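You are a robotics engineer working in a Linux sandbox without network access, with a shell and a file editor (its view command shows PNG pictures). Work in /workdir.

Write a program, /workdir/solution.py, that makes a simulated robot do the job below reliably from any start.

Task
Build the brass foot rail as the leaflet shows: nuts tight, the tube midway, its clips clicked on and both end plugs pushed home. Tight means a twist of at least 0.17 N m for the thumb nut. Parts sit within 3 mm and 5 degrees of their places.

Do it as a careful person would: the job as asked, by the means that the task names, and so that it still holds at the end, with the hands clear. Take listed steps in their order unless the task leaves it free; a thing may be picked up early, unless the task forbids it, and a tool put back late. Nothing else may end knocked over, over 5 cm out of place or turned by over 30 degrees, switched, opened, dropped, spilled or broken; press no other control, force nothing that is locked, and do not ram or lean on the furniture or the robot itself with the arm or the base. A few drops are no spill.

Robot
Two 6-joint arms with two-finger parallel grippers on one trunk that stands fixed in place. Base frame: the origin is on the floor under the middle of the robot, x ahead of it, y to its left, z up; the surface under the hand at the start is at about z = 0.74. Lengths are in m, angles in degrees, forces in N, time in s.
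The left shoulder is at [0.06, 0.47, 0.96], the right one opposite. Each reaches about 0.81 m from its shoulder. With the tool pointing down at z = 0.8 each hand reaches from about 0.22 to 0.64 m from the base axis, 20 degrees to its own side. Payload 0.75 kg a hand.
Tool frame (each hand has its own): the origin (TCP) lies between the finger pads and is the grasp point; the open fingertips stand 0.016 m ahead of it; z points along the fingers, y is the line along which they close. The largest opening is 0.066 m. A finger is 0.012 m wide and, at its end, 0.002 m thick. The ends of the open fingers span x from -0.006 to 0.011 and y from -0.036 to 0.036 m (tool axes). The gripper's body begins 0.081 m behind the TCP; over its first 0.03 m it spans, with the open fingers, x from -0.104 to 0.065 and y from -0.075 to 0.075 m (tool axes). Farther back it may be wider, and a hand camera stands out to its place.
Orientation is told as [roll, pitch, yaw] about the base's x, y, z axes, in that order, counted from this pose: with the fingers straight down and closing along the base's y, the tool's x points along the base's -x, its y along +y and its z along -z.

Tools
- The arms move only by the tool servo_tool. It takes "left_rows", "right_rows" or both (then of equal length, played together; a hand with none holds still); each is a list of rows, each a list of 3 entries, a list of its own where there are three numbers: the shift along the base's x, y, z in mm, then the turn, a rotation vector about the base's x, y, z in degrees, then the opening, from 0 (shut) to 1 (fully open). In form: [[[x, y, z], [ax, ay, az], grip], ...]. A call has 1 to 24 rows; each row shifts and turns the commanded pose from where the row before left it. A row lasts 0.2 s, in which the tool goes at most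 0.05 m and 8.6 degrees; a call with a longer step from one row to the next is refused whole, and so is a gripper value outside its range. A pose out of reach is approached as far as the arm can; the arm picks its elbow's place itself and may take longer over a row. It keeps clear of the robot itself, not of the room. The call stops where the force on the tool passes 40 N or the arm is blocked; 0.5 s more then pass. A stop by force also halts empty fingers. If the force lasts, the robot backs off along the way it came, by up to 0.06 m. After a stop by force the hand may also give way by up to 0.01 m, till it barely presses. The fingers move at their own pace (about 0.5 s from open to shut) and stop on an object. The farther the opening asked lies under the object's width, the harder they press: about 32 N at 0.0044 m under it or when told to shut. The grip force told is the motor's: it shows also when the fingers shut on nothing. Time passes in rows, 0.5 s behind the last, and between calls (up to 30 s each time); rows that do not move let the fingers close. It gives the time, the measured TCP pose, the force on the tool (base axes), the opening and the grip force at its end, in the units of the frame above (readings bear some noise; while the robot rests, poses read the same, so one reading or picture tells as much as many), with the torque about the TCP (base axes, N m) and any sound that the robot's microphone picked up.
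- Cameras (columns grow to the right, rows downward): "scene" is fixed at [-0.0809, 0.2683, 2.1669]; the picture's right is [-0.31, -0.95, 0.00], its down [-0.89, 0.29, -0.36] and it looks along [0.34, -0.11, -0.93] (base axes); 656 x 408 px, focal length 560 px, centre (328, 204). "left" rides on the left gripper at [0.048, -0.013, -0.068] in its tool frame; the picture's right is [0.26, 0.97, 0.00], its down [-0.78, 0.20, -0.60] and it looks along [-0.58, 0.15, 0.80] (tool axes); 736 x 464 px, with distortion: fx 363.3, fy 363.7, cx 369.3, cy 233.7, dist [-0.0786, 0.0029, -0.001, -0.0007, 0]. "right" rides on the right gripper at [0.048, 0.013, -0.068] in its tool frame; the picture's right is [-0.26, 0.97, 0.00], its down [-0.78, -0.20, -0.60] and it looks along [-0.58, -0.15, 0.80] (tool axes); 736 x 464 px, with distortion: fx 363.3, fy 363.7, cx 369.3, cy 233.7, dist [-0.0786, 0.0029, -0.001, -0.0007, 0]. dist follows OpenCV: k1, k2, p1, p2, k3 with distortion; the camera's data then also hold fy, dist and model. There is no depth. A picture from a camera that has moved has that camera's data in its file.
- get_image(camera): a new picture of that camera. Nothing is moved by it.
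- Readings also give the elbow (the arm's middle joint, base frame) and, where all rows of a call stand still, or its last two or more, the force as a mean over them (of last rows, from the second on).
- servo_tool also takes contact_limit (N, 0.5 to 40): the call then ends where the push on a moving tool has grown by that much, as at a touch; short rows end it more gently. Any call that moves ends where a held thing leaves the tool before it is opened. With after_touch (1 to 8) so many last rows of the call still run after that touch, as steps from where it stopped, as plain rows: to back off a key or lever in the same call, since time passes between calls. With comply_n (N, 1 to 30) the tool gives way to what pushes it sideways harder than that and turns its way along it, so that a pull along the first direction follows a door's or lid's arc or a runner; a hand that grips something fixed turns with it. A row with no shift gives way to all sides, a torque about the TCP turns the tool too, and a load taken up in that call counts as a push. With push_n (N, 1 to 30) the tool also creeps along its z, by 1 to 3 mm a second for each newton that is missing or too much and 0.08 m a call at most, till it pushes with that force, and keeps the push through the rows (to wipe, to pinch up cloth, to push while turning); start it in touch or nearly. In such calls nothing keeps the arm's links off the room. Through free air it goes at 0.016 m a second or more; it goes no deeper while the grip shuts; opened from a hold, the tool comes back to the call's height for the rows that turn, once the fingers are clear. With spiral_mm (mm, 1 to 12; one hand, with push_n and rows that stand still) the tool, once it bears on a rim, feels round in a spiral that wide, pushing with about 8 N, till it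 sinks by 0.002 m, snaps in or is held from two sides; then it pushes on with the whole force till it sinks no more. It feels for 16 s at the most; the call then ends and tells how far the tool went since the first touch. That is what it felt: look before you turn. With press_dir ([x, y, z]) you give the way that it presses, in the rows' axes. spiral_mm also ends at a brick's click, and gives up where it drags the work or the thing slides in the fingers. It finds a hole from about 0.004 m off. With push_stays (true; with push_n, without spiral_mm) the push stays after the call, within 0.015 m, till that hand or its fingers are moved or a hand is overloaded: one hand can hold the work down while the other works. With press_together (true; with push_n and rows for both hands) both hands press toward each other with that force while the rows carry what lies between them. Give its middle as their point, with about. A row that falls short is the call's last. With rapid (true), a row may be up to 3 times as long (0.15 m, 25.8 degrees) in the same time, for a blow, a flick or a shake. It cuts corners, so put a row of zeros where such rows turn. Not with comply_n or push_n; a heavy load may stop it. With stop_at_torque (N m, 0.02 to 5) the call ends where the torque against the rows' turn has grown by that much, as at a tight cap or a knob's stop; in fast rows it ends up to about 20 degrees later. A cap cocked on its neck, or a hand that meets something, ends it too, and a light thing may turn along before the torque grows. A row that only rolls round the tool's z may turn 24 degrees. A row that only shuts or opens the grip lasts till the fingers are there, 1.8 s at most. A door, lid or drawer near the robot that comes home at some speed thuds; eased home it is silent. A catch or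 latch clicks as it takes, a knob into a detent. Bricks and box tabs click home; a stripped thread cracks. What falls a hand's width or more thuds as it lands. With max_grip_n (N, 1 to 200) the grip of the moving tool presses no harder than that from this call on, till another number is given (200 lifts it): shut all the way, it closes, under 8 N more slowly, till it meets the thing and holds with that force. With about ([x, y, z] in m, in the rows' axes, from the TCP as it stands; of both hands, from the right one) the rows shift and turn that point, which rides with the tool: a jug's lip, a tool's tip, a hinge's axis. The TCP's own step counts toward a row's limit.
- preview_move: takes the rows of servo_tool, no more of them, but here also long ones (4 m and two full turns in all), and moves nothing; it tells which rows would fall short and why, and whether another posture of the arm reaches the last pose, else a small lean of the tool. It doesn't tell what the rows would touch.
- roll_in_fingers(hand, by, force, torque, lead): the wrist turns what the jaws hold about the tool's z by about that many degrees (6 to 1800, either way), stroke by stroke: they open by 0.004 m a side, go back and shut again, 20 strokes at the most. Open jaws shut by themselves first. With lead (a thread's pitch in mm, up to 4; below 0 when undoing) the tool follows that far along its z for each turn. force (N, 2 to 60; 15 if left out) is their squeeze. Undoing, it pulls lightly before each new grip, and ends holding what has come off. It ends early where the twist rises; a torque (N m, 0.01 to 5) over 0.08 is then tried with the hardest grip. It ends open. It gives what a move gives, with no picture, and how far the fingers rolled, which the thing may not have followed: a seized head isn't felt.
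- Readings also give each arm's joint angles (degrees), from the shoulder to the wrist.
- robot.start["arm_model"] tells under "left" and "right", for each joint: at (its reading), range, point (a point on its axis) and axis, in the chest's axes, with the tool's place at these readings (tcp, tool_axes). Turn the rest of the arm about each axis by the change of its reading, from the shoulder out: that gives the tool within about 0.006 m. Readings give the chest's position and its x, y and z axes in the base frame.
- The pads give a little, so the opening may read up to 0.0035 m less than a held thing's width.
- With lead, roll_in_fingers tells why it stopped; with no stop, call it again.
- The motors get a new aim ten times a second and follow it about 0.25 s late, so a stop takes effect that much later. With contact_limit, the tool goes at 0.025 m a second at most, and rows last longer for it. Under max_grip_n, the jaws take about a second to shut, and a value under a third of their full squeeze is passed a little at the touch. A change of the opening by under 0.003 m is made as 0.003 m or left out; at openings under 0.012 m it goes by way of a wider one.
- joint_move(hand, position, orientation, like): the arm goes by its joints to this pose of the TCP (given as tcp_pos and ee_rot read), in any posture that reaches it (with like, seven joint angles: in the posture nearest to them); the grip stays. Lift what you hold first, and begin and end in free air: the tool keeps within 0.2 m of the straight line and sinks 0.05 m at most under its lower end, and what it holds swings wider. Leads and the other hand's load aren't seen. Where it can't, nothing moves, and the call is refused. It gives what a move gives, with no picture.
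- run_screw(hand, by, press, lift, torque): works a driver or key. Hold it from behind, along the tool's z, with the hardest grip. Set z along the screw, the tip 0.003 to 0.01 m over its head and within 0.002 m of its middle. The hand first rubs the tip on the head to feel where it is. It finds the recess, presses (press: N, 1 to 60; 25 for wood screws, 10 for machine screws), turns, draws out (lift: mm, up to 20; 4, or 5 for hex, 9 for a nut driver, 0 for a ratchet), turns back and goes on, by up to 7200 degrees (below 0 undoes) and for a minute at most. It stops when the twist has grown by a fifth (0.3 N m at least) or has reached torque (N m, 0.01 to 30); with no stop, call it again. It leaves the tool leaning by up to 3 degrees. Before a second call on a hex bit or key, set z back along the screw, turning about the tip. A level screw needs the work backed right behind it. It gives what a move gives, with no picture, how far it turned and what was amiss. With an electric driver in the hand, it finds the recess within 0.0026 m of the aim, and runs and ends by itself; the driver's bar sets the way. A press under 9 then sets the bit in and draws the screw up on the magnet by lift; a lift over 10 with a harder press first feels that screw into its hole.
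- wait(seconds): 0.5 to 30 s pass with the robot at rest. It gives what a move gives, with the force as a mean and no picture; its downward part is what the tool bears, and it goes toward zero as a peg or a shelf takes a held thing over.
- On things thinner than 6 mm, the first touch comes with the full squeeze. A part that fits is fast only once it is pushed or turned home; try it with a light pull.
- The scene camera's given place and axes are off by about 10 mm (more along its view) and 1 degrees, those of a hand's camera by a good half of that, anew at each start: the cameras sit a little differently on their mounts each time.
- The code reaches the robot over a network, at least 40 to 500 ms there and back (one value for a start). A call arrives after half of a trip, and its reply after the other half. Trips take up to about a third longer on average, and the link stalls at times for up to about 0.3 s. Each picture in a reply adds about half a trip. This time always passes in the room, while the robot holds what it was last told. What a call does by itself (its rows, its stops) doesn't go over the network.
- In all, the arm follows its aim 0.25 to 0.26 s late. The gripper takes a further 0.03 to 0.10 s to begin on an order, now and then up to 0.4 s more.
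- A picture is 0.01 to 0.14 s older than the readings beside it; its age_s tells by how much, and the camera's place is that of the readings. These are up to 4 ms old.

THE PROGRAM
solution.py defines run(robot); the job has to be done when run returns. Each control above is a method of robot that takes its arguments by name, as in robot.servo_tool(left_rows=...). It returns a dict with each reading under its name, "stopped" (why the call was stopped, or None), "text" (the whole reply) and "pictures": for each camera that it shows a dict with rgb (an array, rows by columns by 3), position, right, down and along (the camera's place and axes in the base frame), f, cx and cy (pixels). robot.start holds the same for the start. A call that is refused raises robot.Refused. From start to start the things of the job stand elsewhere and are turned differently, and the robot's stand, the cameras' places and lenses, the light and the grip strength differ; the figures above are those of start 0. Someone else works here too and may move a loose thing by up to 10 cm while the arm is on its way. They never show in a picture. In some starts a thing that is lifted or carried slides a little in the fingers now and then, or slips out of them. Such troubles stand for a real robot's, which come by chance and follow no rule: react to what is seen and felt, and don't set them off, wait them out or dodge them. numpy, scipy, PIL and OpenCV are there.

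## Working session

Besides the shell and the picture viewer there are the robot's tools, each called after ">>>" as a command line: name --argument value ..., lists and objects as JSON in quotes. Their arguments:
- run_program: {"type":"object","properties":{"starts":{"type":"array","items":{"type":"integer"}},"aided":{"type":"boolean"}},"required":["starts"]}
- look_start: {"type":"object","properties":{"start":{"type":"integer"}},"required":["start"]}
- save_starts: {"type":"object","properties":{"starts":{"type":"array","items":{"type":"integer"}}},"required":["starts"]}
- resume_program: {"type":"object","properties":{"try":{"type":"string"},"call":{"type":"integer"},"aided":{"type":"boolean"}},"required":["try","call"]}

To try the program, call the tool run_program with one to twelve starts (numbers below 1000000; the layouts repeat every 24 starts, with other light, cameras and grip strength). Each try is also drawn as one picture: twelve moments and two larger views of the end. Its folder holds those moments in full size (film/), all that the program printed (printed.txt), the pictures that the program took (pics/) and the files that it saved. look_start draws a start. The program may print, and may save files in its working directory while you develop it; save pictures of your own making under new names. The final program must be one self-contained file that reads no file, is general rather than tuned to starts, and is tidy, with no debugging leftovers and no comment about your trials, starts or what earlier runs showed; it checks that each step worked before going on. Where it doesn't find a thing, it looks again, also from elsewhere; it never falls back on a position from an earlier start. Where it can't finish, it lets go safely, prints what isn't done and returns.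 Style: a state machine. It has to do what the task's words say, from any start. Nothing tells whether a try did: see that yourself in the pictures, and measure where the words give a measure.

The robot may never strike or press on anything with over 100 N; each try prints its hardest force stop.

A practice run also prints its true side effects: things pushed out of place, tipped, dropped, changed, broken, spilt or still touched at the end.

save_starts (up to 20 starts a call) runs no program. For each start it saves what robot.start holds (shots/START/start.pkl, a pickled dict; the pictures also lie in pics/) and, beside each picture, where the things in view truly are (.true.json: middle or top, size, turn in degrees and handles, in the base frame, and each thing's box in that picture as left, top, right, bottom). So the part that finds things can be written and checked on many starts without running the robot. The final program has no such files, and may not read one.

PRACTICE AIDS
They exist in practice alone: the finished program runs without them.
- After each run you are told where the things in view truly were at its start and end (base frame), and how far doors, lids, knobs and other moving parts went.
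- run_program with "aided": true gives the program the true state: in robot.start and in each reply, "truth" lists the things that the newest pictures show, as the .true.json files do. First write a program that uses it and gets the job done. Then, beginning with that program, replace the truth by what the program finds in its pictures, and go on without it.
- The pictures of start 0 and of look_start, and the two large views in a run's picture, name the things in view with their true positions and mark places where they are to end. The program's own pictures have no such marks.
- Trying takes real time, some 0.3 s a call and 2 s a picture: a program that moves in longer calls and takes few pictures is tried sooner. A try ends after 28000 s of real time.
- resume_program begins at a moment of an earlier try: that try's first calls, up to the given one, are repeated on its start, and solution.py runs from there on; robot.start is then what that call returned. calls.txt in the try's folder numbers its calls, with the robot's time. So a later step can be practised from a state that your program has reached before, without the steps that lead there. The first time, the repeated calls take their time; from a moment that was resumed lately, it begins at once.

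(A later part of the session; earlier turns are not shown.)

```bash
cd /workdir && cat src/47_room.py src/50_rig.py src/52_survey.py
```

```text
# ---------------------------------------------------------------- room for the hands

def box_skin(x, y, z, spacing=12):
    grid = np.stack(np.meshgrid(*[np.linspace(a, b, int((b - a) / spacing) + 2) for a, b in (x, y, z)]), -1)
    inner = np.zeros(grid.shape[:3], bool)
    inner[1:-1, 1:-1, 1:-1] = True
    return grid[~inner] * MM


def finger_skin(side):
    """Points on a finger, as it lies when the hand is shut."""
    z, low, high, inner, outer = np.array([[15.2, -1.5, 9.5, -0.3, 1.5], [-20, -13.5, 17.5, 3.3, 16.3], [-35, -19.5, 22, 4.8, 22.3],
                                           [-50, -25, 28, 6, 25], [-62, -20, 21, 7, 27], [-81, -25, 30, 7, 27]]).T
    points = []
    for level in np.r_[15.2:-45:-3.5, -50:-81:-8]:
        a, b, c, d = (np.interp(-level, -z, edge) for edge in (low, high, inner, outer))
        points += [(x, side * y, level) for x in np.linspace(a, b, 5) for y in (c, d)]
        points += [(x, side * (c + d) / 2, level) for x in (a, b)]
    return np.array(points) * MM


FINGER_SKIN = np.r_[finger_skin(1), finger_skin(-1)]
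FINGER_SIDE = np.repeat([EY, -EY], len(FINGER_SKIN) // 2, 0)
BODY_SKIN = np.r_[box_skin((-30, 30), (-73, 73), (-105, -83)), box_skin((-32, 32), (-32, 32), (-225, -105), 20),
                  box_skin((-102, -32), (-25, 25), (-150, -106)), box_skin((30, 62), (-24, 24), (-92, -68))]
BODY_MARGIN = 7 * MM


class Room:
    """The table and the bodies on it, at their present estimates."""

    def __init__(self, bodies):
        self.bodies = [(body.shape, inv(body.T)) for body in bodies]

    def gap_to(self, points, table=True):
        """The least distance of some points from anything; distances over 3 cm are not told apart."""
        least = min(0.03, points[:, 2].min() - TABLE_Z) if table else 0.03
        middle = points.mean(0)
        size = np.sqrt(((points - middle) ** 2).sum(1).max())
        for shape, back in self.bodies:
            if norm(carry(back, middle) - shape.middle) < size + shape.radius + least:
                local = carry(back, points)
                near = ((local > shape.low - 0.03) & (local < shape.high + 0.03)).all(1)
                if near.any():
                    least = min(least, shape.distance(local[near]).min())
        return least

    def finger_gap(self, T, width, table=True):
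        return self.gap_to(carry(T, FINGER_SKIN + FINGER_SIDE * width / 2), table)

    def body_gap(self, T):
        return self.gap_to(carry(T, BODY_SKIN)) - BODY_MARGIN

    def arm_gap(self, arm, q, load):
        """The least gap of forearm, hand, open fingers and load at joint readings q."""
        T = arm.true_at(q)
        elbow, wrist = arm.linkage.chain(q)[2][2:4]
        least = min(self.body_gap(T), self.finger_gap(T, arm.width),
                    self.gap_to(np.linspace(elbow, wrist, 12) - EZ * 0.03) - 0.015)
        return least if load is None else min(least, self.gap_to(carry(T, load)))


def strain(arm, T):
    """How awkward a pose is for an arm: about 0 to 3, or infinite if it is out of reach."""
    linkage = arm.linkage
    if linkage.stretch(T) > 0.615:
        return np.inf
    q = arm.joints_for(T)
    spare = np.minimum(q - linkage.LOW, linkage.HIGH - q) / DEG
    if spare.min() < 0 or q[4] < 12 * DEG:
        return np.inf
    return float((np.maximum(1 - spare / [20, 10, 25, 25, 12, 25], 0) ** 2).sum()
                 + max(1 - (q[4] / DEG - 12) / 20, 0) ** 2 + 0.3 * (q[3] / 2) ** 2 + 0.1 * (q[5] / 2) ** 2)


# ---------------------------------------------------------------- moving and looking

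class Trouble(Exception):
    """A step did not go as it should."""


class Part(Frame):
    def __init__(self, model, kind):
        super().__init__(model, 6, SHAPES[kind])
        self.kind, self.merit = kind, 0.2


class Rig:
    """The robot together with the estimate of its hands and of everything on the table."""

    def __init__(self, robot):
        self.robot, self.model = robot, Model()
        self.arms = [Arm(self.model, name, robot.start) for name in HANDS]
        self.left, self.right = self.arms
        self.scene_camera = Frame(self.model)
        self.scene_camera.put(camera_pose(robot.start["pictures"]["scene"]), [8, 8, 10, 0.7, 0.7, 0.7])
        self.board, self.parts, self.obstacles, self.table_edge = None, [], [], None
        self.reply, self.heard, self.dropped = robot.start, [], set()

    def other(self, arm):
        return self.right if arm is self.left else self.left

    def loose(self, kind=None):
        return [part for part in self.parts if part.parent is None and part.kind in KIT and kind in (None, part.kind)]

    def room(self, *without):
        held = [arm.held for arm in self.arms]
        return Room([b for b in self.parts + self.obstacles if b not in without and b not in held])

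    def take(self, reply):
        for arm in self.arms:
            arm.take(reply)
        self.reply = reply
        return reply

    def play(self, courses, speed=1.0, **options):
        """Sends each arm through its (joint command, grip) stations; gives the reason of a stop, if any."""
        rows = {arm: [] for arm in courses}
        for stations in zip(*courses.values()):
            goals = dict(zip(courses, stations))
            count = 1
            while True:
                steps = {}
                for arm, (q, _) in goals.items():
                    poses = [arm.linkage.forward(p) for p in np.linspace(arm.command, q, count + 1)]
                    steps[arm] = np.array([gap(a, b) for a, b in zip(poses, poses[1:])])
                all_steps = np.vstack(list(steps.values()))
                excess = max(np.linalg.norm(all_steps[:, :3], axis=1).max() / (0.045 * speed),
                             np.linalg.norm(all_steps[:, 3:], axis=1).max() / (8.4 * DEG * min(2 * speed, 2 if options.get("rapid") else 1)))
                if excess <= 1:
                    break
                count = max(count + 1, int(count * excess))
            for arm, (q, grip) in goals.items():
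                rows[arm] += [[(s[:3] / MM).tolist(), (s[3:] / DEG).tolist(), float(grip)] for s in steps[arm]]
                arm.command, arm.grip = q, grip
        for first in range(0, len(next(iter(rows.values()))), 24):
            part = {arm.name + "_rows": rows[arm][first:first + 24] for arm in rows}
            stopped = self.take(self.robot.servo_tool(**part, **options))["stopped"]
            if stopped:
                for arm in courses:
                    self.lose_command(arm)
                return stopped
        return None

    def lose_command(self, arm):
        arm.command, arm.adrift = arm.command_for(arm.q), True

    def anchor(self, arm):
        """Sets the arm's command anew, in free air, so that it is known exactly."""
        command = arm.command_for(arm.q)
        T = arm.linkage.forward(command)
        angles = Rotation.from_matrix(T[:3, :3] @ TOOL_DOWN).as_euler("xyz", degrees=True)
        try:
            self.take(self.robot.joint_move(hand=arm.name, position=T[:3, 3].tolist(), orientation=angles.tolist(),
                                            like=self.reply[arm.name + "_joint angles"]))
            arm.command, arm.adrift = command, False
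        except self.robot.Refused:
            pass

    def lines(self, ways, grip=None, pushes=None, rest=0, pace=8 * DEG):
        """For each arm, the stations that take its tool along straight lines through true poses."""
        legs = {arm: [(A, gap(A, B)) for A, B in zip([arm.T] + way, way)] for arm, way in ways.items()}
        counts = [1 + int(max(max(norm(step[:3]) / 0.03, norm(step[3:]) / pace) for _, step in together))
                  for together in zip(*legs.values())]
        courses = {}
        for arm in ways:
            push = pushes.get(arm) if pushes else None
            qs = [arm.q] + [arm.joints_for(moved(A, step * (i + 1) / count))
                            for (A, step), count in zip(legs[arm], counts) for i in range(count)]
            commands = [arm.command_for(q, arm.way_to(q, before), push) for before, q in zip(qs, qs[1:])]
            if push is None:
                commands.insert(0, arm.command_for(arm.q, arm.way_to(qs[1])))
            courses[arm] = [(q, arm.grip if grip is None else grip) for q in commands + commands[-1:] * rest]
        return courses

    def glide_all(self, goals, grip=None, pushes=None, rest=1, speed=0.5):
        """Takes the tools straight to true poses: through free air, or pushing on what they meet."""
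        before = {arm: arm.q for arm in goals}
        stopped = self.play(self.lines({arm: [T] for arm, T in goals.items()}, grip, pushes, rest), speed)
        if rest and not pushes and not stopped:
            for arm in goals:
                arm.learn(before[arm])
        return stopped

    def glide(self, arm, T, grip=None, push=None, rest=1, speed=0.5):
        return self.glide_all({arm: T}, grip, None if push is None else {arm: push}, rest, speed)

    def set_grip(self, arms, width, **options):
        arms = [arms] if isinstance(arms, Arm) else arms
        self.play({arm: [(arm.command, min(1.0, width / arm.OPENING))] * 2 for arm in arms}, **options)

    def settle(self, goals, slack=(0.7, 0.7, 1.5), point=(0, 0, 0), tries=6, turn_slack=0.7):
        """Corrects the commands till a point on each tool is truly where its goal pose puts it."""
        for attempt in range(tries + 1):
            courses, before = {}, {arm: arm.q for arm in goals}
            for arm, T in goals.items():
                miss = np.abs(carry(T, point) - carry(arm.T, point))
                if (miss < np.array(slack) * MM).all() and norm(gap(arm.T, T)[3:]) < turn_slack * DEG:
                    continue
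                q = arm.joints_for(T)
                needed = np.abs(q - arm.q) > np.array([0.04, 0.08, 0.07, 0.12, 0.12, 0.2]) * DEG
                command = np.where(needed, arm.command_for(q, np.sign(q - arm.q)), arm.command)
                detour = command - np.eye(6)[1] * np.sign(command[1] - arm.command_for(q)[1]) * 0.6 * DEG
                courses[arm] = [(detour, arm.grip), (command, arm.grip), (command, arm.grip)]
            if not courses:
                return True
            if attempt == tries or self.play(courses):
                return False
            for arm in courses:
                if norm(gap(arm.T, goals[arm])[:3]) > 8 * MM:
                    return False
                arm.learn(before[arm])

    def raised(self, arm, q, rise):
        """Joints of a pose that much higher, drawn in toward the shoulder where the reach needs it."""
        T = shifted(arm.true_at(q), EZ * rise)
        inward = unit((arm.linkage.shoulder - T[:3, 3]) * [1, 1, 0])
        while rise and arm.linkage.stretch(T) > 0.585:
            T = shifted(T, inward * 0.01)
        return arm.joints_for(T)

    def route(self, arm, goal, margin=0.012):
        """Joint waypoints that keep hand and load clear of everything on the way to a goal."""
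        room = self.room()
        load = None if arm.held is None else carry(inv(arm.T) @ arm.held.T, arm.held.shape.hull)
        ends = [room.arm_gap(arm, q, load) for q in (arm.q, goal)]
        options = []
        for rise in (0, 0.03, 0.06, 0.1, 0.14, 0.19):
            way = [arm.q, self.raised(arm, arm.q, rise), self.raised(arm, goal, rise), goal]
            limits = [min(margin, ends[0] - MM), margin, min(margin, ends[1] - MM)]
            if rise == 0:
                limits[1] = min(limits)
            spare = min(room.arm_gap(arm, q, load) - limit for a, b, limit in zip(way, way[1:], limits)
                        for q in np.linspace(a, b, 2 + int(np.abs(b - a) @ [30, 30, 20, 12, 12, 6])))
            if spare >= 0:
                return way[1:]
            options.append((spare, rise, way[1:]))
        return max(options, key=lambda option: option[:2])[2]

    def travel(self, goals, grip=None, rest=2):
        """Takes the arms through free air to true poses."""
        courses, since = {}, {}
        for arm, T in goals.items():
            way = self.route(arm, arm.joints_for(T))
            before = [q for q in [arm.q] + way if norm(q - way[-1]) > 1e-3] or way
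            since[arm] = before[-1]
            commands = [arm.command_for(q) for q in way[:2] if norm(q - way[-1]) > 1e-3 and norm(q - arm.q) > 1e-3]
            last = arm.command_for(way[-1], 0.8 * arm.way_to(way[-1], before[-1]))
            courses[arm] = [(q, arm.grip if grip is None else grip) for q in commands + [last] * (1 + rest)]
        longest = max(map(len, courses.values()))
        courses = {arm: course + course[-1:] * (longest - len(course)) for arm, course in courses.items()}
        stopped = self.play(courses, 0.7 if any(arm.held for arm in goals) else 1.0)
        for arm in goals:
            if arm.adrift and not stopped:
                self.anchor(arm)
            elif rest and not stopped:
                arm.learn(np.where(np.abs(arm.q - since[arm]) > 2 * DEG, since[arm], arm.q))
        return stopped

    def picture(self, arm=None):
        """A new picture of a hand's camera, or of the scene camera."""
        name = "scene" if arm is None else arm.name
        data = self.robot.get_image(camera=name)["pictures"][name]
        if arm is not None:
            arm.stands_at(between(arm.linkage.forward(arm.q), camera_pose(data) @ inv(arm.mount), 0.6))
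        picture = Picture(data, self.scene_camera if arm is None else arm.camera)
        grid, T = picture.grid(12), picture.camera.T
        seen = cast(self.in_sight(arm), T[:3, 3], picture.rays(grid) @ T[:3, :3].T)[1]
        picture.sort_colours(grid[seen == TABLE])
        return picture

    def in_sight(self, arm):
        return self.parts + self.obstacles + ([] if arm is None else arm.fingers)

    def measure(self, picture, bodies, least=0.2):
        """Refines the estimate by those bodies of whose edges the picture shows enough; gives the share of each."""
        model, shares = self.model, {}
        x, P = model.x.copy(), model.P.copy()
        while bodies:
            shares.update(zip(bodies, model.fit([(picture, body) for body in bodies], self.in_sight(picture.camera.parent))))
            if not any(0 < shares[body] < least for body in bodies):
                break
            model.x, model.P = x.copy(), P.copy()
            bodies = [body for body in bodies if shares[body] >= least]
        return shares


# ---------------------------------------------------------------- surveying the table

TIPS = {"block": [(90, 0, 0)], "bracket": [(79.4, 0, 0), (0, 135, 0), (180, 0, 0)], "nut": [(90, 0, 0)],
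        "clip": [(0, 90, 0), (90, 0, 0), (180, 0, 0)], "plug": [(83, 0, 0), (180, 0, 0)]}


def view_of(rig, arm, x, y, distance, swing=0.0, z=TABLE_Z):
    """The tool's pose from which the hand's camera looks at a point, turned aside by swing degrees."""
    target, room, options = np.array([x, y, z]), rig.room(), []
    bearing = np.arctan2(*(target - arm.linkage.shoulder)[1::-1]) + arm.side * swing * DEG
    for lean in range(20, -41, -10):
        R = turn(EZ * bearing) @ TOOL_DOWN @ turn(EY * lean * DEG)
        T = pose(target - R @ (unit(arm.mount[:3, :3] @ [0, -0.25, 1]) * distance + arm.mount[:3, 3]), R)
        if min(room.body_gap(T), room.finger_gap(T, arm.OPENING)) > 0.015:
            options.append((strain(arm, T) + ((lean - 20) / 40) ** 2, T))
    cost, T = min(options, key=lambda option: option[0], default=(np.inf, None))
    return T if cost < np.inf else None


def calibrate_cameras(rig):
    """Measures, by the open fingers, how each camera sits on its hand."""
    waiting = list(rig.arms)
    for x, y, swing, least in ((0.42, 0.42, 0, 0.6), (0.52, 0.38, 40, 0.6), (0.42, 0.34, -30, 0.55), (0.45, 0.45, 15, 0.4)):
        rig.travel({arm: view_of(rig, arm, x, arm.side * y, 0.35, swing) for arm in waiting}, grip=1.0)
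        for arm in list(waiting):
            arm.camera.put(arm.mount, arm.MOUNT_SPREAD, arm)
            shares = rig.measure(rig.picture(arm), arm.fingers, 0)
            log('fingers', arm.name, np.round(list(shares.values()), 2), rig.model.x[arm.camera.index] / U)
            if np.mean(list(shares.values())) > least:
                waiting.remove(arm)
        if not waiting:
            return
    raise Trouble("a hand's camera does not show its fingers")


def find_from_above(rig, kinds):
    """Finds big things in the scene camera's picture; gives those found, by kind."""
    picture = rig.picture()
    colours = picture.material * np.float32(1 / 255)
    robot = cv2.morphologyEx(((colours[STEEL] > 0.5) & (colours[PAPER] < 0.3)).astype(np.float32), cv2.MORPH_OPEN, patch(9))
    table = cv2.dilate(Expected(picture, []).bare, patch(11)) * (1 - robot)
    reach = 0.25 * picture.focal[0] / norm(picture.camera.p - [0.5, 0, TABLE_Z])
    looks = {"board": (0.52, 0, colours[WALNUT] * (1 - colours[STEEL]), table, [0.1, 0.02, 0.02]),
             "tube": (0.42, 0.012, colours[BRASS], table, [6, 0.2, 0]),
             "leaflet": (0.75, 0, cv2.morphologyEx(colours[PAPER], cv2.MORPH_CLOSE, patch(15)), 1 - robot, [2, 1, 1])}
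    found = {}
    for kind in kinds:
        x, rise, evidence, seen, spread = looks[kind]
        rest = lying(kind, rise=rise)
        pixel = picture.project(carry(inv(picture.camera.T), [carry(rest, SHAPES[kind].middle) + EX * x]))[0]
        score, T = match_shape(picture, SHAPES[kind], rest, np.arange(45, 136, 3) * DEG, pixel, reach, evidence, seen)
        if score > 0.5:
            found[kind] = Part(rig.model, kind)
            found[kind].put(T, [60, 60, *spread, 4])
            (rig.obstacles if kind == "leaflet" else rig.parts).append(found[kind])
    if "board" in found:
        rig.board = found["board"]
    shares = rig.measure(picture, list({rig.board, *found.values()} - {None}), 0.1)
    log('from above', [(p.kind, round(v, 2)) for p, v in shares.items()])
    return found


def observe(rig, arm):
    """Brings the loose parts in line with a picture: measures the known ones, drops those gone, adds new ones."""
    picture = rig.picture(arm)
    expected = Expected(picture, rig.in_sight(arm))
    shown = [part for part in rig.loose() if expected.in_view(part.shape, part.T) > 0.3]
    shares = rig.measure(picture, [rig.board] + [body for body in rig.obstacles if body.kind == "leaflet"] + shown, 0.25)
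    expected = Expected(picture, rig.in_sight(arm))
    for part in shown:
        in_view = expected.in_view(part.shape, part.T)
        part.merit = min(part.merit + in_view * (shares[part] - 0.4), 0.6)
        if part.merit < 0 or in_view > 0.7 and expected.presence(part) < 0.4:
            log('  gone', part.kind, part.p, round(shares[part], 2), expected.presence(part))
            rig.parts.remove(part)
    expected = Expected(picture, rig.in_sight(arm))
    tips = [(kind, tip) for kind in TIPS for tip in [(0, 0, 0)] + TIPS[kind] * (kind in rig.dropped)]
    for score, kind, T in sightings(picture, expected, tips):
        shape = SHAPES[kind]
        in_view = expected.in_view(shape, T)
        if score < 0.6 or in_view < 0.4 or score + in_view < 1.2 or Room(rig.parts).gap_to(carry(T, shape.hull), False) < -4 * MM:
            continue
        part, upright = Part(rig.model, kind), T[2, 2] > 0.9
        part.put(T, [8, 8, 0.1, 0.05, 0.05, 0 if kind in ROUND else 8] if upright else [8, 8, 1, 4, 4, 8])
        rig.parts.append(part)
        part.merit = rig.measure(picture, [part], 0.4)[part] - 0.4
        log('  new', kind, round(score, 2), round(part.merit + .4, 2), part.p * 1e3, 'up' if upright else T[2, :3])
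        if part.merit < 0:
            rig.parts.remove(part)


def look_from(rig, views):
    """Observes the table by each arm that can take its view, given as (x, y, distance, swing)."""
    poses = {arm: view_of(rig, arm, *view) for arm, view in views.items()}
    poses = {arm: T for arm, T in poses.items() if T is not None}
    if poses:
        rig.travel({arm: poses.get(arm, park_pose(arm)) for arm in rig.arms}, grip=1.0)
    for arm in poses:
        observe(rig, arm)


def survey(rig):
    """Looks over the board and both sides of the table, which also shows how the arms truly stand."""
    x, y = rig.board.p[:2]
    for ahead, aside, distance, swing in ((0, 0.13, 0.35, 0), (0, 0.22, 0.28, -50), (0, 0.2, 0.28, 75), (-0.2, 0.14, 0.35, -20)):
        look_from(rig, {arm: (x + ahead, y + arm.side * aside, distance, swing) for arm in rig.arms})
    for x, y, swing in ((0.38, 0.43, 0), (0.58, 0.4, 40)):
        look_from(rig, {arm: (x, arm.side * y, 0.35, swing) for arm in rig.arms})


def search(rig, missing, near=None):
    """Looks round a point, then all over the table, for as long as parts are missing."""
    views = []
    if near is not None:
        arms = sorted(rig.arms, key=lambda arm: norm(near - arm.linkage.shoulder))
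        views += [{arms[i]: (*near[:2], distance, swing)}
                  for i, distance, swing in ((0, 0.3, 0), (0, 0.3, 60), (0, 0.3, -60), (1, 0.35, 0), (0, 0.2, 20))]
    for swing in (-35, 50):
        views += [{arm: (x, arm.side * y, 0.29, swing) for arm in rig.arms}
                  for x, y in ((0.66, 0.32), (0.6, 0.52), (0.36, 0.52), (0.34, 0.3), (0.5, 0.3))]
        views += [{arm: (x, arm.side * 0.06, 0.29, swing)} for arm in rig.arms for x in (0.33, 0.6)]
    for view in views:
        if not missing():
            return
        log('search', missing())
        look_from(rig, view)


def park_pose(arm):
    return pose((0.26, arm.side * 0.44, 1.04), turn(EZ * arm.side * 20 * DEG) @ TOOL_DOWN)


def park(rig, *arms):
    """Takes arms to their own sides of the table."""
    goals = {arm: park_pose(arm) for arm in arms if norm(arm.p - park_pose(arm)[:3, 3]) > 0.03}
    if goals:
        rig.travel(goals, rest=0)
```

```bash
cd /workdir && cat src/55_plan.py src/70_nuts.py dev/old_60_carry.py dev/t30.py dev/t31.py dev/fake.py
```

```text
# ---------------------------------------------------------------- choosing grasps

PAD = np.array([3.2, 0, 9]) * MM


class Hold:
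    """A way to hold a part: the pads' place on it, the line of closing, and the tool's lean about that line."""

    def __init__(self, point, closing, width, lean, cost=0.0, beyond=0.0):
        R = np.c_[np.cross(closing, -EZ), closing, -EZ] @ turn(EY * lean * DEG)
        self.tool = pose(np.array(point) * MM - R @ (PAD + EZ * beyond * MM), R)
        self.lean, self.width = lean, width * MM
        self.opening = min(self.width + 0.016, Arm.OPENING)
        self.cost = cost + min((lean / 45) ** 2, 2)


def holds_for(kind, upright=True):
    leans = [0] + [s * a for a in (12, 24, 33, 40, 46, 51) + (() if upright else (60, 75, 90, 105, 120, 135)) for s in BOTH]
    spots = {"block": [((x, 0, 10), EY, 50, abs(x) / 40, 0) for x in (0, 20, -20, 40, -40)],
             "bracket": [((0, 0, 30.5), EX, 23.6, 0, 0)],
             "clip": [((0, 0, 14), EY, 56, 0, 0), ((0, 0, 9.7), EX, 23.6, 0.5, 23.7)],
             "plug": [((0, 0, 31), EY, 38, 0, 0)],
             "nut": [((0, 0, 8.5), EY, 21.6, 0, 0)]}[kind]
    return [Hold(point, closing, width, lean, cost, beyond) for point, closing, width, cost, beyond in spots for lean in leans]


def likenesses(kind):
    """The turns that leave a part looking as it was."""
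    return [pose(R=turn(EZ * a * DEG)) for a in range(0, 360, 15 if kind in ROUND else 180)]


def backed(T, distance):
    return shifted(T, -T[:3, 2] * distance)


def crowding(room, poses, width):
    """A cost for the hand's nearness to things at these poses; infinite if it would touch."""
    fingers = min(room.finger_gap(T, width, table=False) for T in poses)
    body = min(room.body_gap(T) for T in poses)
    if fingers < 2 * MM or body < 0:
        return np.inf
    return 2 * max(1 - fingers / 0.008, 0) + max(1 - body / 0.012, 0)


def best_reach(arm, room, kind, T_part, hold, out=EZ * 0.04, opening=None):
    """The cheapest tool pose, and its cost, by which an arm holds a part at this pose and draws it out."""
    options, opening = [], opening or hold.opening
    for like in likenesses(kind):
        T = T_part @ like @ hold.tool
        cost = strain(arm, T)
        if cost < np.inf and carry(T, FINGER_SKIN + FINGER_SIDE * opening / 2)[:, 2].min() > TABLE_Z - MM:
            options.append((cost + 0.3 * (strain(arm, shifted(T, out)) + strain(arm, backed(T, 0.055))), T))
    best = np.inf, None
    for cost, T in sorted(options, key=lambda option: option[0]):
        if cost >= best[0]:
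            break
        cost += crowding(room, [T], opening)
        if cost < best[0]:
            cost += crowding(room, [backed(T, 0.012), backed(T, 0.025), backed(T, 0.05), shifted(T, out / 2)], opening) / 2
            best = min(best, (cost, T), key=lambda option: option[0])
    return best


class Place:
    """Where a part belongs. It goes in against its own z, meets its seat `clear` from home, and is let go `short` of it."""

    def __init__(self, rig, kind, home, clear=0.0, short=0.0, host=None):
        self.rig, self.kind, self.home, self.clear, self.short, self.host = rig, kind, home, clear, short, host
        self.part, self.finished = None, False

    def at(self, out=0.0):
        """The part's pose that far from home, going by the part it sits on, if that is there."""
        host = self.host
        base = host.part.T @ inv(host.home) if host and host.part else self.rig.board.T
        return base @ self.home @ pose(EZ * out)

    @property
    def axis(self):
        return self.at()[:3, 2]

    def reach(self, arm, room, hold):
        return best_reach(arm, room, self.kind, self.at(self.short), hold, self.axis * (self.clear - self.short + 0.02),
                          self.opening(hold))

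    def opening(self, hold):
        return min(hold.opening, hold.width + (0.007 if self.kind == "nut" else 0.013))

    def miss(self, part):
        """How far a part is from home, along the place's axes, and by what angle it is off."""
        T = inv(self.at()) @ part.T
        return T[:3, 3], angle_between(T[:3, 2], EZ) if self.kind in ROUND else norm(turn_of(T[:3, :3]))


def lay_out(rig):
    """The places of all parts, in the leaflet's order."""
    blocks = [Place(rig, "block", pose((s * PAIR_X, 0, BLOCK_Z)), STUD_TOP - BLOCK_Z) for s in BOTH]
    brackets = [Place(rig, "bracket", pose((s * PAIR_X, 0, BRACKET_Z)), STUD_TOP - BRACKET_Z) for s in BOTH]
    nuts = [Place(rig, "nut", pose((x, 0, PLATE_Z)), STUD_TOP - PLATE_Z, THREAD_Z - PLATE_Z + MM) for x in STUD_X]
    tube = Place(rig, "tube", pose((0, 0, AXIS_Z - TUBE_RADIUS)))
    clips = [Place(rig, "clip", pose((s * PAIR_X, 0, AXIS_Z - CLIP_AXIS)), CLIP_AXIS, 4 * MM, bracket)
             for s, bracket in zip(BOTH, brackets)]
    plugs = [Place(rig, "plug", pose((s * (TUBE_HALF - SPIGOT), 0, AXIS_Z), turn(EY * s * np.pi / 2)), SPIGOT, 8 * MM, tube)
             for s in BOTH]
    return blocks + brackets + nuts + [tube] + clips + plugs


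class Leg:
    """One carry: the part, the arm, its hold, the tool's pose at the grasp, and where it is put down, if not fitted."""

    def __init__(self, cost, part, arm, hold, grasp=None, rest=None):
        self.cost, self.part, self.arm, self.hold, self.grasp, self.rest = cost, part, arm, hold, grasp, rest


def cheapest(legs, count=1):
    return sorted((leg for leg in legs if leg.cost < np.inf), key=lambda leg: leg.cost)[:count]


def grasps_of(rig, part, room, T_part=None, arms=None):
    """All ways to pick a part up, the cheapest first."""
    T_part, legs = part.T if T_part is None else T_part, []
    for arm, hold in itertools.product(arms or rig.arms, holds_for(part.kind, T_part[2, 2] > 0.9)):
        cost, T = best_reach(arm, room, part.kind, T_part, hold)
        legs.append(Leg(cost + hold.cost, part, arm, hold, T))
    return cheapest(legs, len(legs))


def plan_leg(rig, place):
    """The next carry that brings some loose part toward a place, or None."""
    grasps = [leg for part in rig.loose(place.kind) for leg in grasps_of(rig, part, rig.room(part))]
    endings = {}

    def ending(arm, hold):
        key = arm, hold.tool.tobytes()
        if key not in endings:
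            endings[key] = place.reach(arm, rig.room(), hold)[0] + hold.cost
        return endings[key]

    legs = cheapest(Leg(leg.cost + ending(leg.arm, leg.hold), leg.part, leg.arm, leg.hold, leg.grasp) for leg in grasps)
    if not legs or legs[0].cost > 6:
        takers = cheapest((Leg(ending(arm, hold), None, arm, hold) for arm in rig.arms for hold in holds_for(place.kind)), 60)
        for part in rig.loose(place.kind):
            legs += plan_relay(rig, [leg for leg in grasps if leg.part is part], takers, rig.room(part), 0.0115)
    return (cheapest(legs) or [None])[0]


def plan_relay(rig, grasps, takers, later_room, margin):
    """The best carry, if any, that puts a part down where one of the takers can pick it up."""
    grasps = [leg for leg in grasps if abs(leg.hold.lean) < 55]
    if not grasps or not takers:
        return []
    part, relays = grasps[0].part, []
    room = rig.room(part)

    def least(legs, room, rest):
        best = np.inf, None
        for leg in legs:
            if leg.cost < best[0]:
                best = min(best, (leg.cost + best_reach(leg.arm, room, part.kind, rest, leg.hold)[0], leg), key=lambda pair: pair[0])
        return best

    for rest in resting_places(rig, part, [room, later_room], margin, grasps[0].arm, takers[0].arm):
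        cost, leg = least(grasps, room, rest)
        if leg is not None:
            relays += cheapest([Leg(3 + cost + least(takers, later_room, rest)[0], part, leg.arm, leg.hold, leg.grasp, rest)])
        if len(relays) >= 15:
            break
    return cheapest(relays)


def surely_table(rig, point):
    return cv2.pointPolygonTest(rig.table_edge, (float(point[0]), float(point[1])), True) > 0.012


def footprint(part):
    return thin_out(part.shape.hull * [1, 1, 0], 4 * MM) + EZ * 0.012


def resting_places(rig, part, rooms, margin, giver, taker):
    """Free poses on the table or the board's middle, those first that both arms reach best."""
    spots = [np.array([x, y, TABLE_Z]) for x in np.arange(0.25, 0.66, 0.02) for y in np.arange(-0.48, 0.49, 0.03)]
    spots = [spot for spot in spots if surely_table(rig, spot)] + [carry(rig.board.T, (0, y, BOARD_TOP)) for y in (-0.02, 0.02)]

    def awkwardness(spot):
        far = [norm((spot - arm.linkage.shoulder)[:2]) for arm in (giver, taker)]
        return sum(((d - 0.45) / 0.15) ** 2 for d in far) + 0.2 * norm(spot - part.p)

    points, count = footprint(part), 0
    for spot in sorted(spots, key=awkwardness):
        for yaw in (0,) if part.kind in ROUND else range(0, 180, 30):
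            rest = flat_pose(*spot, yaw * DEG)
            if all(room.gap_to(carry(rest, points), table=False) > margin for room in rooms):
                count += 1
                yield rest
        if count > 250:
            return


def room_for(rig, places, part):
    """The room as it will be at a part's turn, when the places of the kinds before it are filled."""
    earlier = list(itertools.takewhile(lambda place: place.kind != part.kind, places))
    room = rig.room(part, *[other for place in earlier for other in rig.loose(place.kind)])
    room.bodies += [(SHAPES[place.kind], inv(place.at())) for place in earlier]
    return room


# ---------------------------------------------------------------- drawing parts nearer

FINGERTIP = np.array([-1, 0, 16.5]) * MM
HOLES = {"nut": [(0, 0, 0.012)], "block": [(s * 0.05, 0, 0.0181) for s in BOTH], "bracket": [(s * 0.05, 0, 0.0047) for s in BOTH]}


class Drag:
    """Drawing a part over the table by the shut fingertips' corner, set in one of its holes."""

    def __init__(self, cost, part, arm, hole, R, shift, end):
        self.cost, self.part, self.arm, self.hole, self.R, self.shift, self.end = cost, part, arm, hole, R, shift, end


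def hook_pose(point, R):
    return pose(point - EZ * 2 * MM - R @ FINGERTIP, R)


def hook_cost(arm, room, T):
    cost = strain(arm, T)
    return cost if cost == np.inf else cost + crowding(room, [T], 0)


def trailed(T, hole, step):
    """A part's pose after its hole is drawn on by a small step; the rest of it trails behind."""
    point = carry(T, hole)
    swing = np.cross(unit((point - T[:3, 3]) * [1, 1, 0]), step) / 0.08 * (hole[0] != 0)
    return pose(point + step, turn(swing)) @ pose(-point) @ T


def plan_drag(rig, part):
    """The best way to draw an upright part to where it can be picked up, or None."""
    room, points, drags = rig.room(part), footprint(part), []
    least_gap = min(room.gap_to(carry(part.T, points), False) - MM, 4 * MM)
    for arm, hole in itertools.product(rig.arms, HOLES.get(part.kind, ()) if part.T[2, 2] > 0.9 else ()):
        start = carry(part.T, hole)
        bearing = np.arctan2(*(start - arm.linkage.shoulder)[1::-1])
        turns = [turn(EZ * (bearing + a * DEG)) @ TOOL_DOWN @ turn(-EY * lean * DEG)
                 for a in range(-45, 46, 15) for lean in (24, 32, 38, 43, 48)]
        costs = [hook_cost(arm, room, hook_pose(start, R)) + 0.3 * strain(arm, backed(hook_pose(start, R), 0.055)) for R in turns]
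        hooks = [(costs[i], turns[i]) for i in np.argsort(costs)[:8] if costs[i] < np.inf]
        for heading in np.arange(0, 360, 22.5) * DEG if hooks else ():
            T, usable, step = part.T, hooks, turn(EZ * heading) @ EX * 0.01
            for count in range(1, 24):
                T = trailed(T, hole, step)
                usable = [(max(cost, hook_cost(arm, room, hook_pose(carry(T, hole), R))), R) for cost, R in usable]
                usable = [(cost, R) for cost, R in usable if cost < np.inf]
                if not usable or room.gap_to(carry(T, points), False) < least_gap or not surely_table(rig, T[:3, 3] - step * 2):
                    break
                cost, R = min(usable, key=lambda hook: hook[0])
                if count in (2, 4, 7, 10, 14, 18, 23) and cost + 0.1 * count < min([d.cost for d in drags] + [np.inf]):
                    drags += [Drag(cost + 0.1 * count + leg.cost, part, arm, hole, R, step * count, T)
                              for leg in grasps_of(rig, part, room, T, [arm])[:1]]
    return (cheapest(drags) or [None])[0]


def plan_clearing(rig, places):
    """A carry or a drag that brings a part out of where the rail would stand in the way of picking it up."""
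    blocked = []
    for part in rig.loose():
        if part.kind != "tube" and part.T[2, 2] > 0.9:
            later = room_for(rig, places, part)
            cost = min([leg.cost for leg in grasps_of(rig, part, later)] + [np.inf])
            if cost > 4:
                grasps = grasps_of(rig, part, rig.room(part))
                blocked.append((grasps[0].cost if grasps else np.inf, cost, part, grasps, later))
    for now, cost, part, grasps, later in sorted(blocked, key=lambda entry: entry[0]):
        drag = plan_drag(rig, part) if now > 5.5 else None
        if drag is not None and drag.cost < now + 2:
            return drag
        if now < cost - 1:
            takers = [Leg(hold.cost, None, grasps[0].arm, hold) for hold in holds_for(part.kind)]
            for leg in plan_relay(rig, grasps, cheapest(takers, 15), later, 0.029):
                return leg
    return None


# ---------------------------------------------------------------- turning the nuts

BLOCK_Z, BRACKET_Z, PLATE_Z, THREAD_Z, STUD_Z = 0.0223, 0.0407, 0.0454, 0.052, 0.060
STROKE_OPENING = 0.0275


class Stroke:
    """A clockwise turn of the hand about a stud, from one bearing to another."""

    def __init__(self, cost, arm, hold, first, last):
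        self.cost, self.arm, self.hold, self.first, self.last = cost, arm, hold, first, last

    def poses(self, seat, pace):
        count = 2 + int((self.last - self.first) / pace)
        return [seat @ pose(R=turn(-EZ * a)) @ self.hold.tool for a in np.linspace(self.first, self.last, count)]


def plan_stroke(rig, nut, seat):
    """The longest stroke, with room to spare, that an arm can make round a nut on its seat."""
    room, step = rig.room(nut), 3 * DEG
    best = Stroke(np.inf, None, None, 0, 0)
    for lean in sorted(range(-60, 61, 6), key=abs):
        if best.cost < 1 + (lean / 40) ** 2:
            break
        hold = Hold((0, 0, 9.2 + min(abs(lean), 30) / 15), EY, 21.6, lean)
        poses = [seat @ pose(R=turn(-EZ * i * step)) @ hold.tool for i in range(120)]
        for arm in rig.arms:
            costs, rolls = np.array([strain(arm, T) for T in poses]) / 2, np.zeros(120)
            for i in np.flatnonzero(costs < np.inf):
                upper = carry(poses[i], (FINGER_SKIN + FINGER_SIDE * STROKE_OPENING / 2)[FINGER_SKIN[:, 2] < 0])
                spare = min(room.gap_to(upper), room.body_gap(poses[i]) + 0.004)
                costs[i] += max(1 - spare / 0.004, 0) ** 2 * 4 if spare > -0.003 else np.inf
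                rolls[i] = arm.joints_for(poses[i])[5]
            costs[np.abs(rolls - np.roll(rolls, 1)) > 4] = np.inf
            for count in range(4, 56):
                spans = costs[(np.arange(120)[:, None] + np.arange(count + 1)) % 120]
                total = 50 / count + 0.5 * (spans.mean(1) + spans.max(1)) + (lean / 40) ** 2
                if total.min() < best.cost:
                    best = Stroke(total.min(), arm, hold, total.argmin() * step, (total.argmin() + count) * step)
    if best.arm is None:
        raise Trouble("no hand has room to turn the nut")
    return best

# ---------------------------------------------------------------- picking up and putting down

def flattened(T, z):
    """The pose, lying level on a surface, that is nearest to T."""
    level = turn(np.cross(T[:3, 2], EZ)) @ T[:3, :3]
    return flat_pose(T[0, 3], T[1, 3], z, yaw_of(pose(R=level)))


def park_pose(arm):
    return pose((0.26, arm.side * 0.44, 1.04), turn(EZ * arm.side * 20 * DEG) @ TOOL_DOWN)


def make_way(rig, arm):
    """Takes an arm to its own side of the table."""
    if norm(arm.p - park_pose(arm)[:3, 3]) > 0.03:
        rig.travel({arm: park_pose(arm)}, rest=0)


def grasp(rig, part, leg):
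    arm, hold = leg.arm, leg.hold
    make_way(rig, rig.other(arm))
    relation = inv(part.T) @ leg.grasp
    rig.travel({arm: backed(leg.grasp, 0.055)}, grip=1.0)
    part.loosen([1, 1, 0, 0, 0, 0 if part.kind in ("plug", "nut") else 1])
    found = rig.measure(rig.picture(arm), [part])[0]
    log('grasp', part.kind, arm.name, 'lean', hold.lean, hold.point / MM, 'found', found, 'shift', gap(leg.grasp, part.T @ relation) / U)
    T = part.T @ relation
    rig.glide(arm, backed(T, 0.022), grip=hold.opening / arm.OPENING)
    rig.settle({arm: backed(T, 0.022)}, (1.5, 1.5, 2.5), tries=3)
    rig.glide(arm, shifted(T, EZ * 0.5 * MM))
    rig.settle({arm: shifted(T, EZ * 0.5 * MM)}, (1, 1, 1), tries=4)
    log('  at', gap(T, arm.T) / U)
    rig.set_grip(arm, 0)
    log('  width', arm.width, gap(T, arm.T) / U)
    if abs(arm.width + 0.0015 - hold.width) > 0.005:
        rig.set_grip(arm, hold.opening)
        rig.glide(arm, backed(arm.T, 0.05))
        raise Trouble("the grasp missed")
    local = inv(relation)
    local[[0, 2], 3] = (inv(arm.T) @ part.T)[[0, 2], 3]
    part.put(local, [1.2, 0.5, 1.2, 1.5, 2.5, 1.0], arm)
    arm.held, arm.hold = part, hold
    rig.glide(arm, shifted(arm.T, EZ * 0.05), rest=2)


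def check_hold(rig, arm, others=()):
    """Measures how the part sits in the fingers."""
    part = arm.held
    part.loosen([1.5, 0.2, 1.5, 0.7, 3, 0.7])
    before = part.local
    found = rig.measure(rig.picture(arm), [part, *others])
    log('  hold', np.round(found, 2), gap(before, part.local) / U, 'width', arm.width)
    return found[0]


def tool_for(arm, T_part):
    """The tool's pose that gives the held part this pose."""
    return T_part @ inv(arm.held.local)


def nearest_likeness(arm, T_part, like_tool):
    """Of the equal poses of the held part, that for which the tool is turned most as in like_tool."""
    return min((T_part @ like for like in likenesses(arm.held.kind)),
               key=lambda T: norm(gap(tool_for(arm, T), like_tool)[3:]))


def release(rig, arm, T_part, spread, parent=None, width=None):
    part = arm.held
    rig.set_grip(arm, width or arm.hold.opening)
    arm.held = None
    part.put(T_part if parent is None else inv(parent.T) @ T_part, spread, parent)


def put_down(rig, arm, rest):
    part = arm.held
    planned = best_reach(arm, rig.room(), part.kind, rest, arm.hold)[1]
    rest = nearest_likeness(arm, rest, planned)
    above = shifted(tool_for(arm, rest), EZ * 0.03)
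    rig.travel({arm: above})
    check_hold(rig, arm)
    T = tool_for(arm, rest)
    rig.settle({arm: shifted(T, EZ * 0.012)}, (2, 2, 2), tries=2)
    rig.glide(arm, T, push=-1.5 * EZ, rest=1, speed=0.15)
    log('put down', gap(rest, part.T) / U, arm.force)
    release(rig, arm, flattened(part.T, rest[2, 3]), [2, 2, 0.2, 0.1, 0.1, 2])
    rig.glide(arm, backed(arm.T, 0.06), rest=2)
    log('  seen', rig.measure(rig.picture(arm), [part]), gap(rest, part.T) / U)


def fetch(rig, part, finish):
    """Carries the part till an arm holds it in a way that serves for fitting it."""
    for _ in range(4):
        t0 = time.process_time()
        leg = plan_leg(rig, part, finish)
        if leg is None:
            raise Trouble(f"no way to take the {part.kind}")
        log('plan', part.kind, leg.arm.name, round(leg.cost, 2), None if leg.rest is None else (leg.rest[:3, 3] * 1e3, yaw_of(leg.rest) / DEG), 'time', round(time.process_time() - t0, 1))
        grasp(rig, part, leg)
        if leg.rest is None:
            return leg.arm
        put_down(rig, leg.arm, leg.rest)
    raise Trouble(f"the {part.kind} could not be handed over")

exec(open('/workdir/dev/fake.py').read())
for s in map(int,sys.argv[1:]):
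    rig=fake_rig(s); out=f'{s:2d} ({rig.board.p[0]:.2f},{rig.board.p[1]:+.2f})'; t0=time.time(); places=lay_out(rig)
    for i in range(8):
        m=plan_clearing(rig,places)
        if m is None: break
        if isinstance(m,Drag): out+=f' [DRAG {m.part.kind} {(m.shift[:2]*1e3).round()} {m.cost:.1f}]'; m.part.put(m.end,[0]*6)
        else: out+=f' [MOVE {m.part.kind} {m.hold.lean}/{m.cost-3:.1f}]'; m.part.put(m.rest,[0]*6)
    for place in places:
        if place.kind=='tube': part=rig.loose('tube')[0]
        else:
            out+=' '+place.kind[:2]+':'
            for i in range(4):
                leg=plan_leg(rig,place)
                if leg is None: out+='NONE'; part=(rig.loose(place.kind)+[None])[0]; break
                out+=f'{leg.arm.name[0]}{leg.hold.lean}/{leg.cost:.0f}'; part=leg.part
                if leg.rest is None: break
                out+='>'; part.put(leg.rest,[0]*6)
        if part: part.put(place.home,[0]*6,rig.board); place.part=part
    print(out,f't{time.time()-t0:.0f}',flush=True)
exec(open('/workdir/dev/fake.py').read())
for s in map(int,sys.argv[1:]):
    rig=fake_rig(s); B=rig.board.p
    first={p:len(grasps_of(rig,p,rig.room(p))) for p in rig.loose() if p.kind!='tube'}
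    for place in lay_out(rig):
        if place.kind=='tube': part=rig.loose('tube')[0]
        else:
            for i in range(4):
                leg=plan_leg(rig,place)
                if leg is None:
                    part=rig.loose(place.kind)[0]
                    n=sum(place.reach(a,rig.room(),h)[0]<np.inf for a in rig.arms for h in holds_for(place.kind))
                    print(s,place.kind,place.at()[:2,3],'endings',n,'|',[((p.p-B)[:2].round(3).tolist(),round(yaw_of(p.T)/DEG),'now',len(grasps_of(rig,p,rig.room(p))),'first',first[p],'bare',len(grasps_of(rig,p,Room([])))) for p in rig.loose(place.kind)],flush=True); break
                part=leg.part
                if leg.rest is None: break
                part.put(leg.rest,[0]*6)
        part.put(place.home,[0]*6,rig.board); place.part=part
# a kinematic stand-in (no pictures) for the planner
exec(open('/workdir/dev/lib.py').read()); exec(open('/workdir/dev/truths.py').read()); U=np.repeat([MM,DEG],3)
log=print
def fake_rig(s,leaf=None):
    class R: pass
    r=R(); r.start=pickle.load(open(f'/workdir/shots/{s}/start.pkl','rb')); rig=Rig(r)
    for t in things(s):
        if t['name'] in KIND:
            p=Part(rig.model,KIND[t['name']]); p.put(truepose(t),[0]*6); rig.parts.append(p)
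    tube=[p for p in rig.parts if p.kind=='tube'][0]; tube.put(flat_pose(*tube.p,np.pi/2),[0]*6)
    rig.board=b=Part(rig.model,'board'); b.put(flat_pose(tube.p[0]+.18,tube.p[1],TABLE_Z,np.pi/2),[0]*6); rig.parts.append(b)
    p=Part(rig.model,'tube rests'); p.put(flat_pose(*tube.p[:2],TABLE_Z,np.pi/2),[0]*6); rig.obstacles.append(p)
    for t in things(s):
        if t['name']=='leaflet':
            p=Part(rig.model,'leaflet'); p.put(flat_pose(*t['centre'][:2],TABLE_Z,t['yaw']*DEG+np.pi),[0]*6); rig.obstacles.append(p)
    rig.table_edge=cv2.convexHull(np.vstack([carry(b.T,b.shape.corners)[:,:2] for b in rig.parts+rig.obstacles]).astype(np.float32))
    return rig
```

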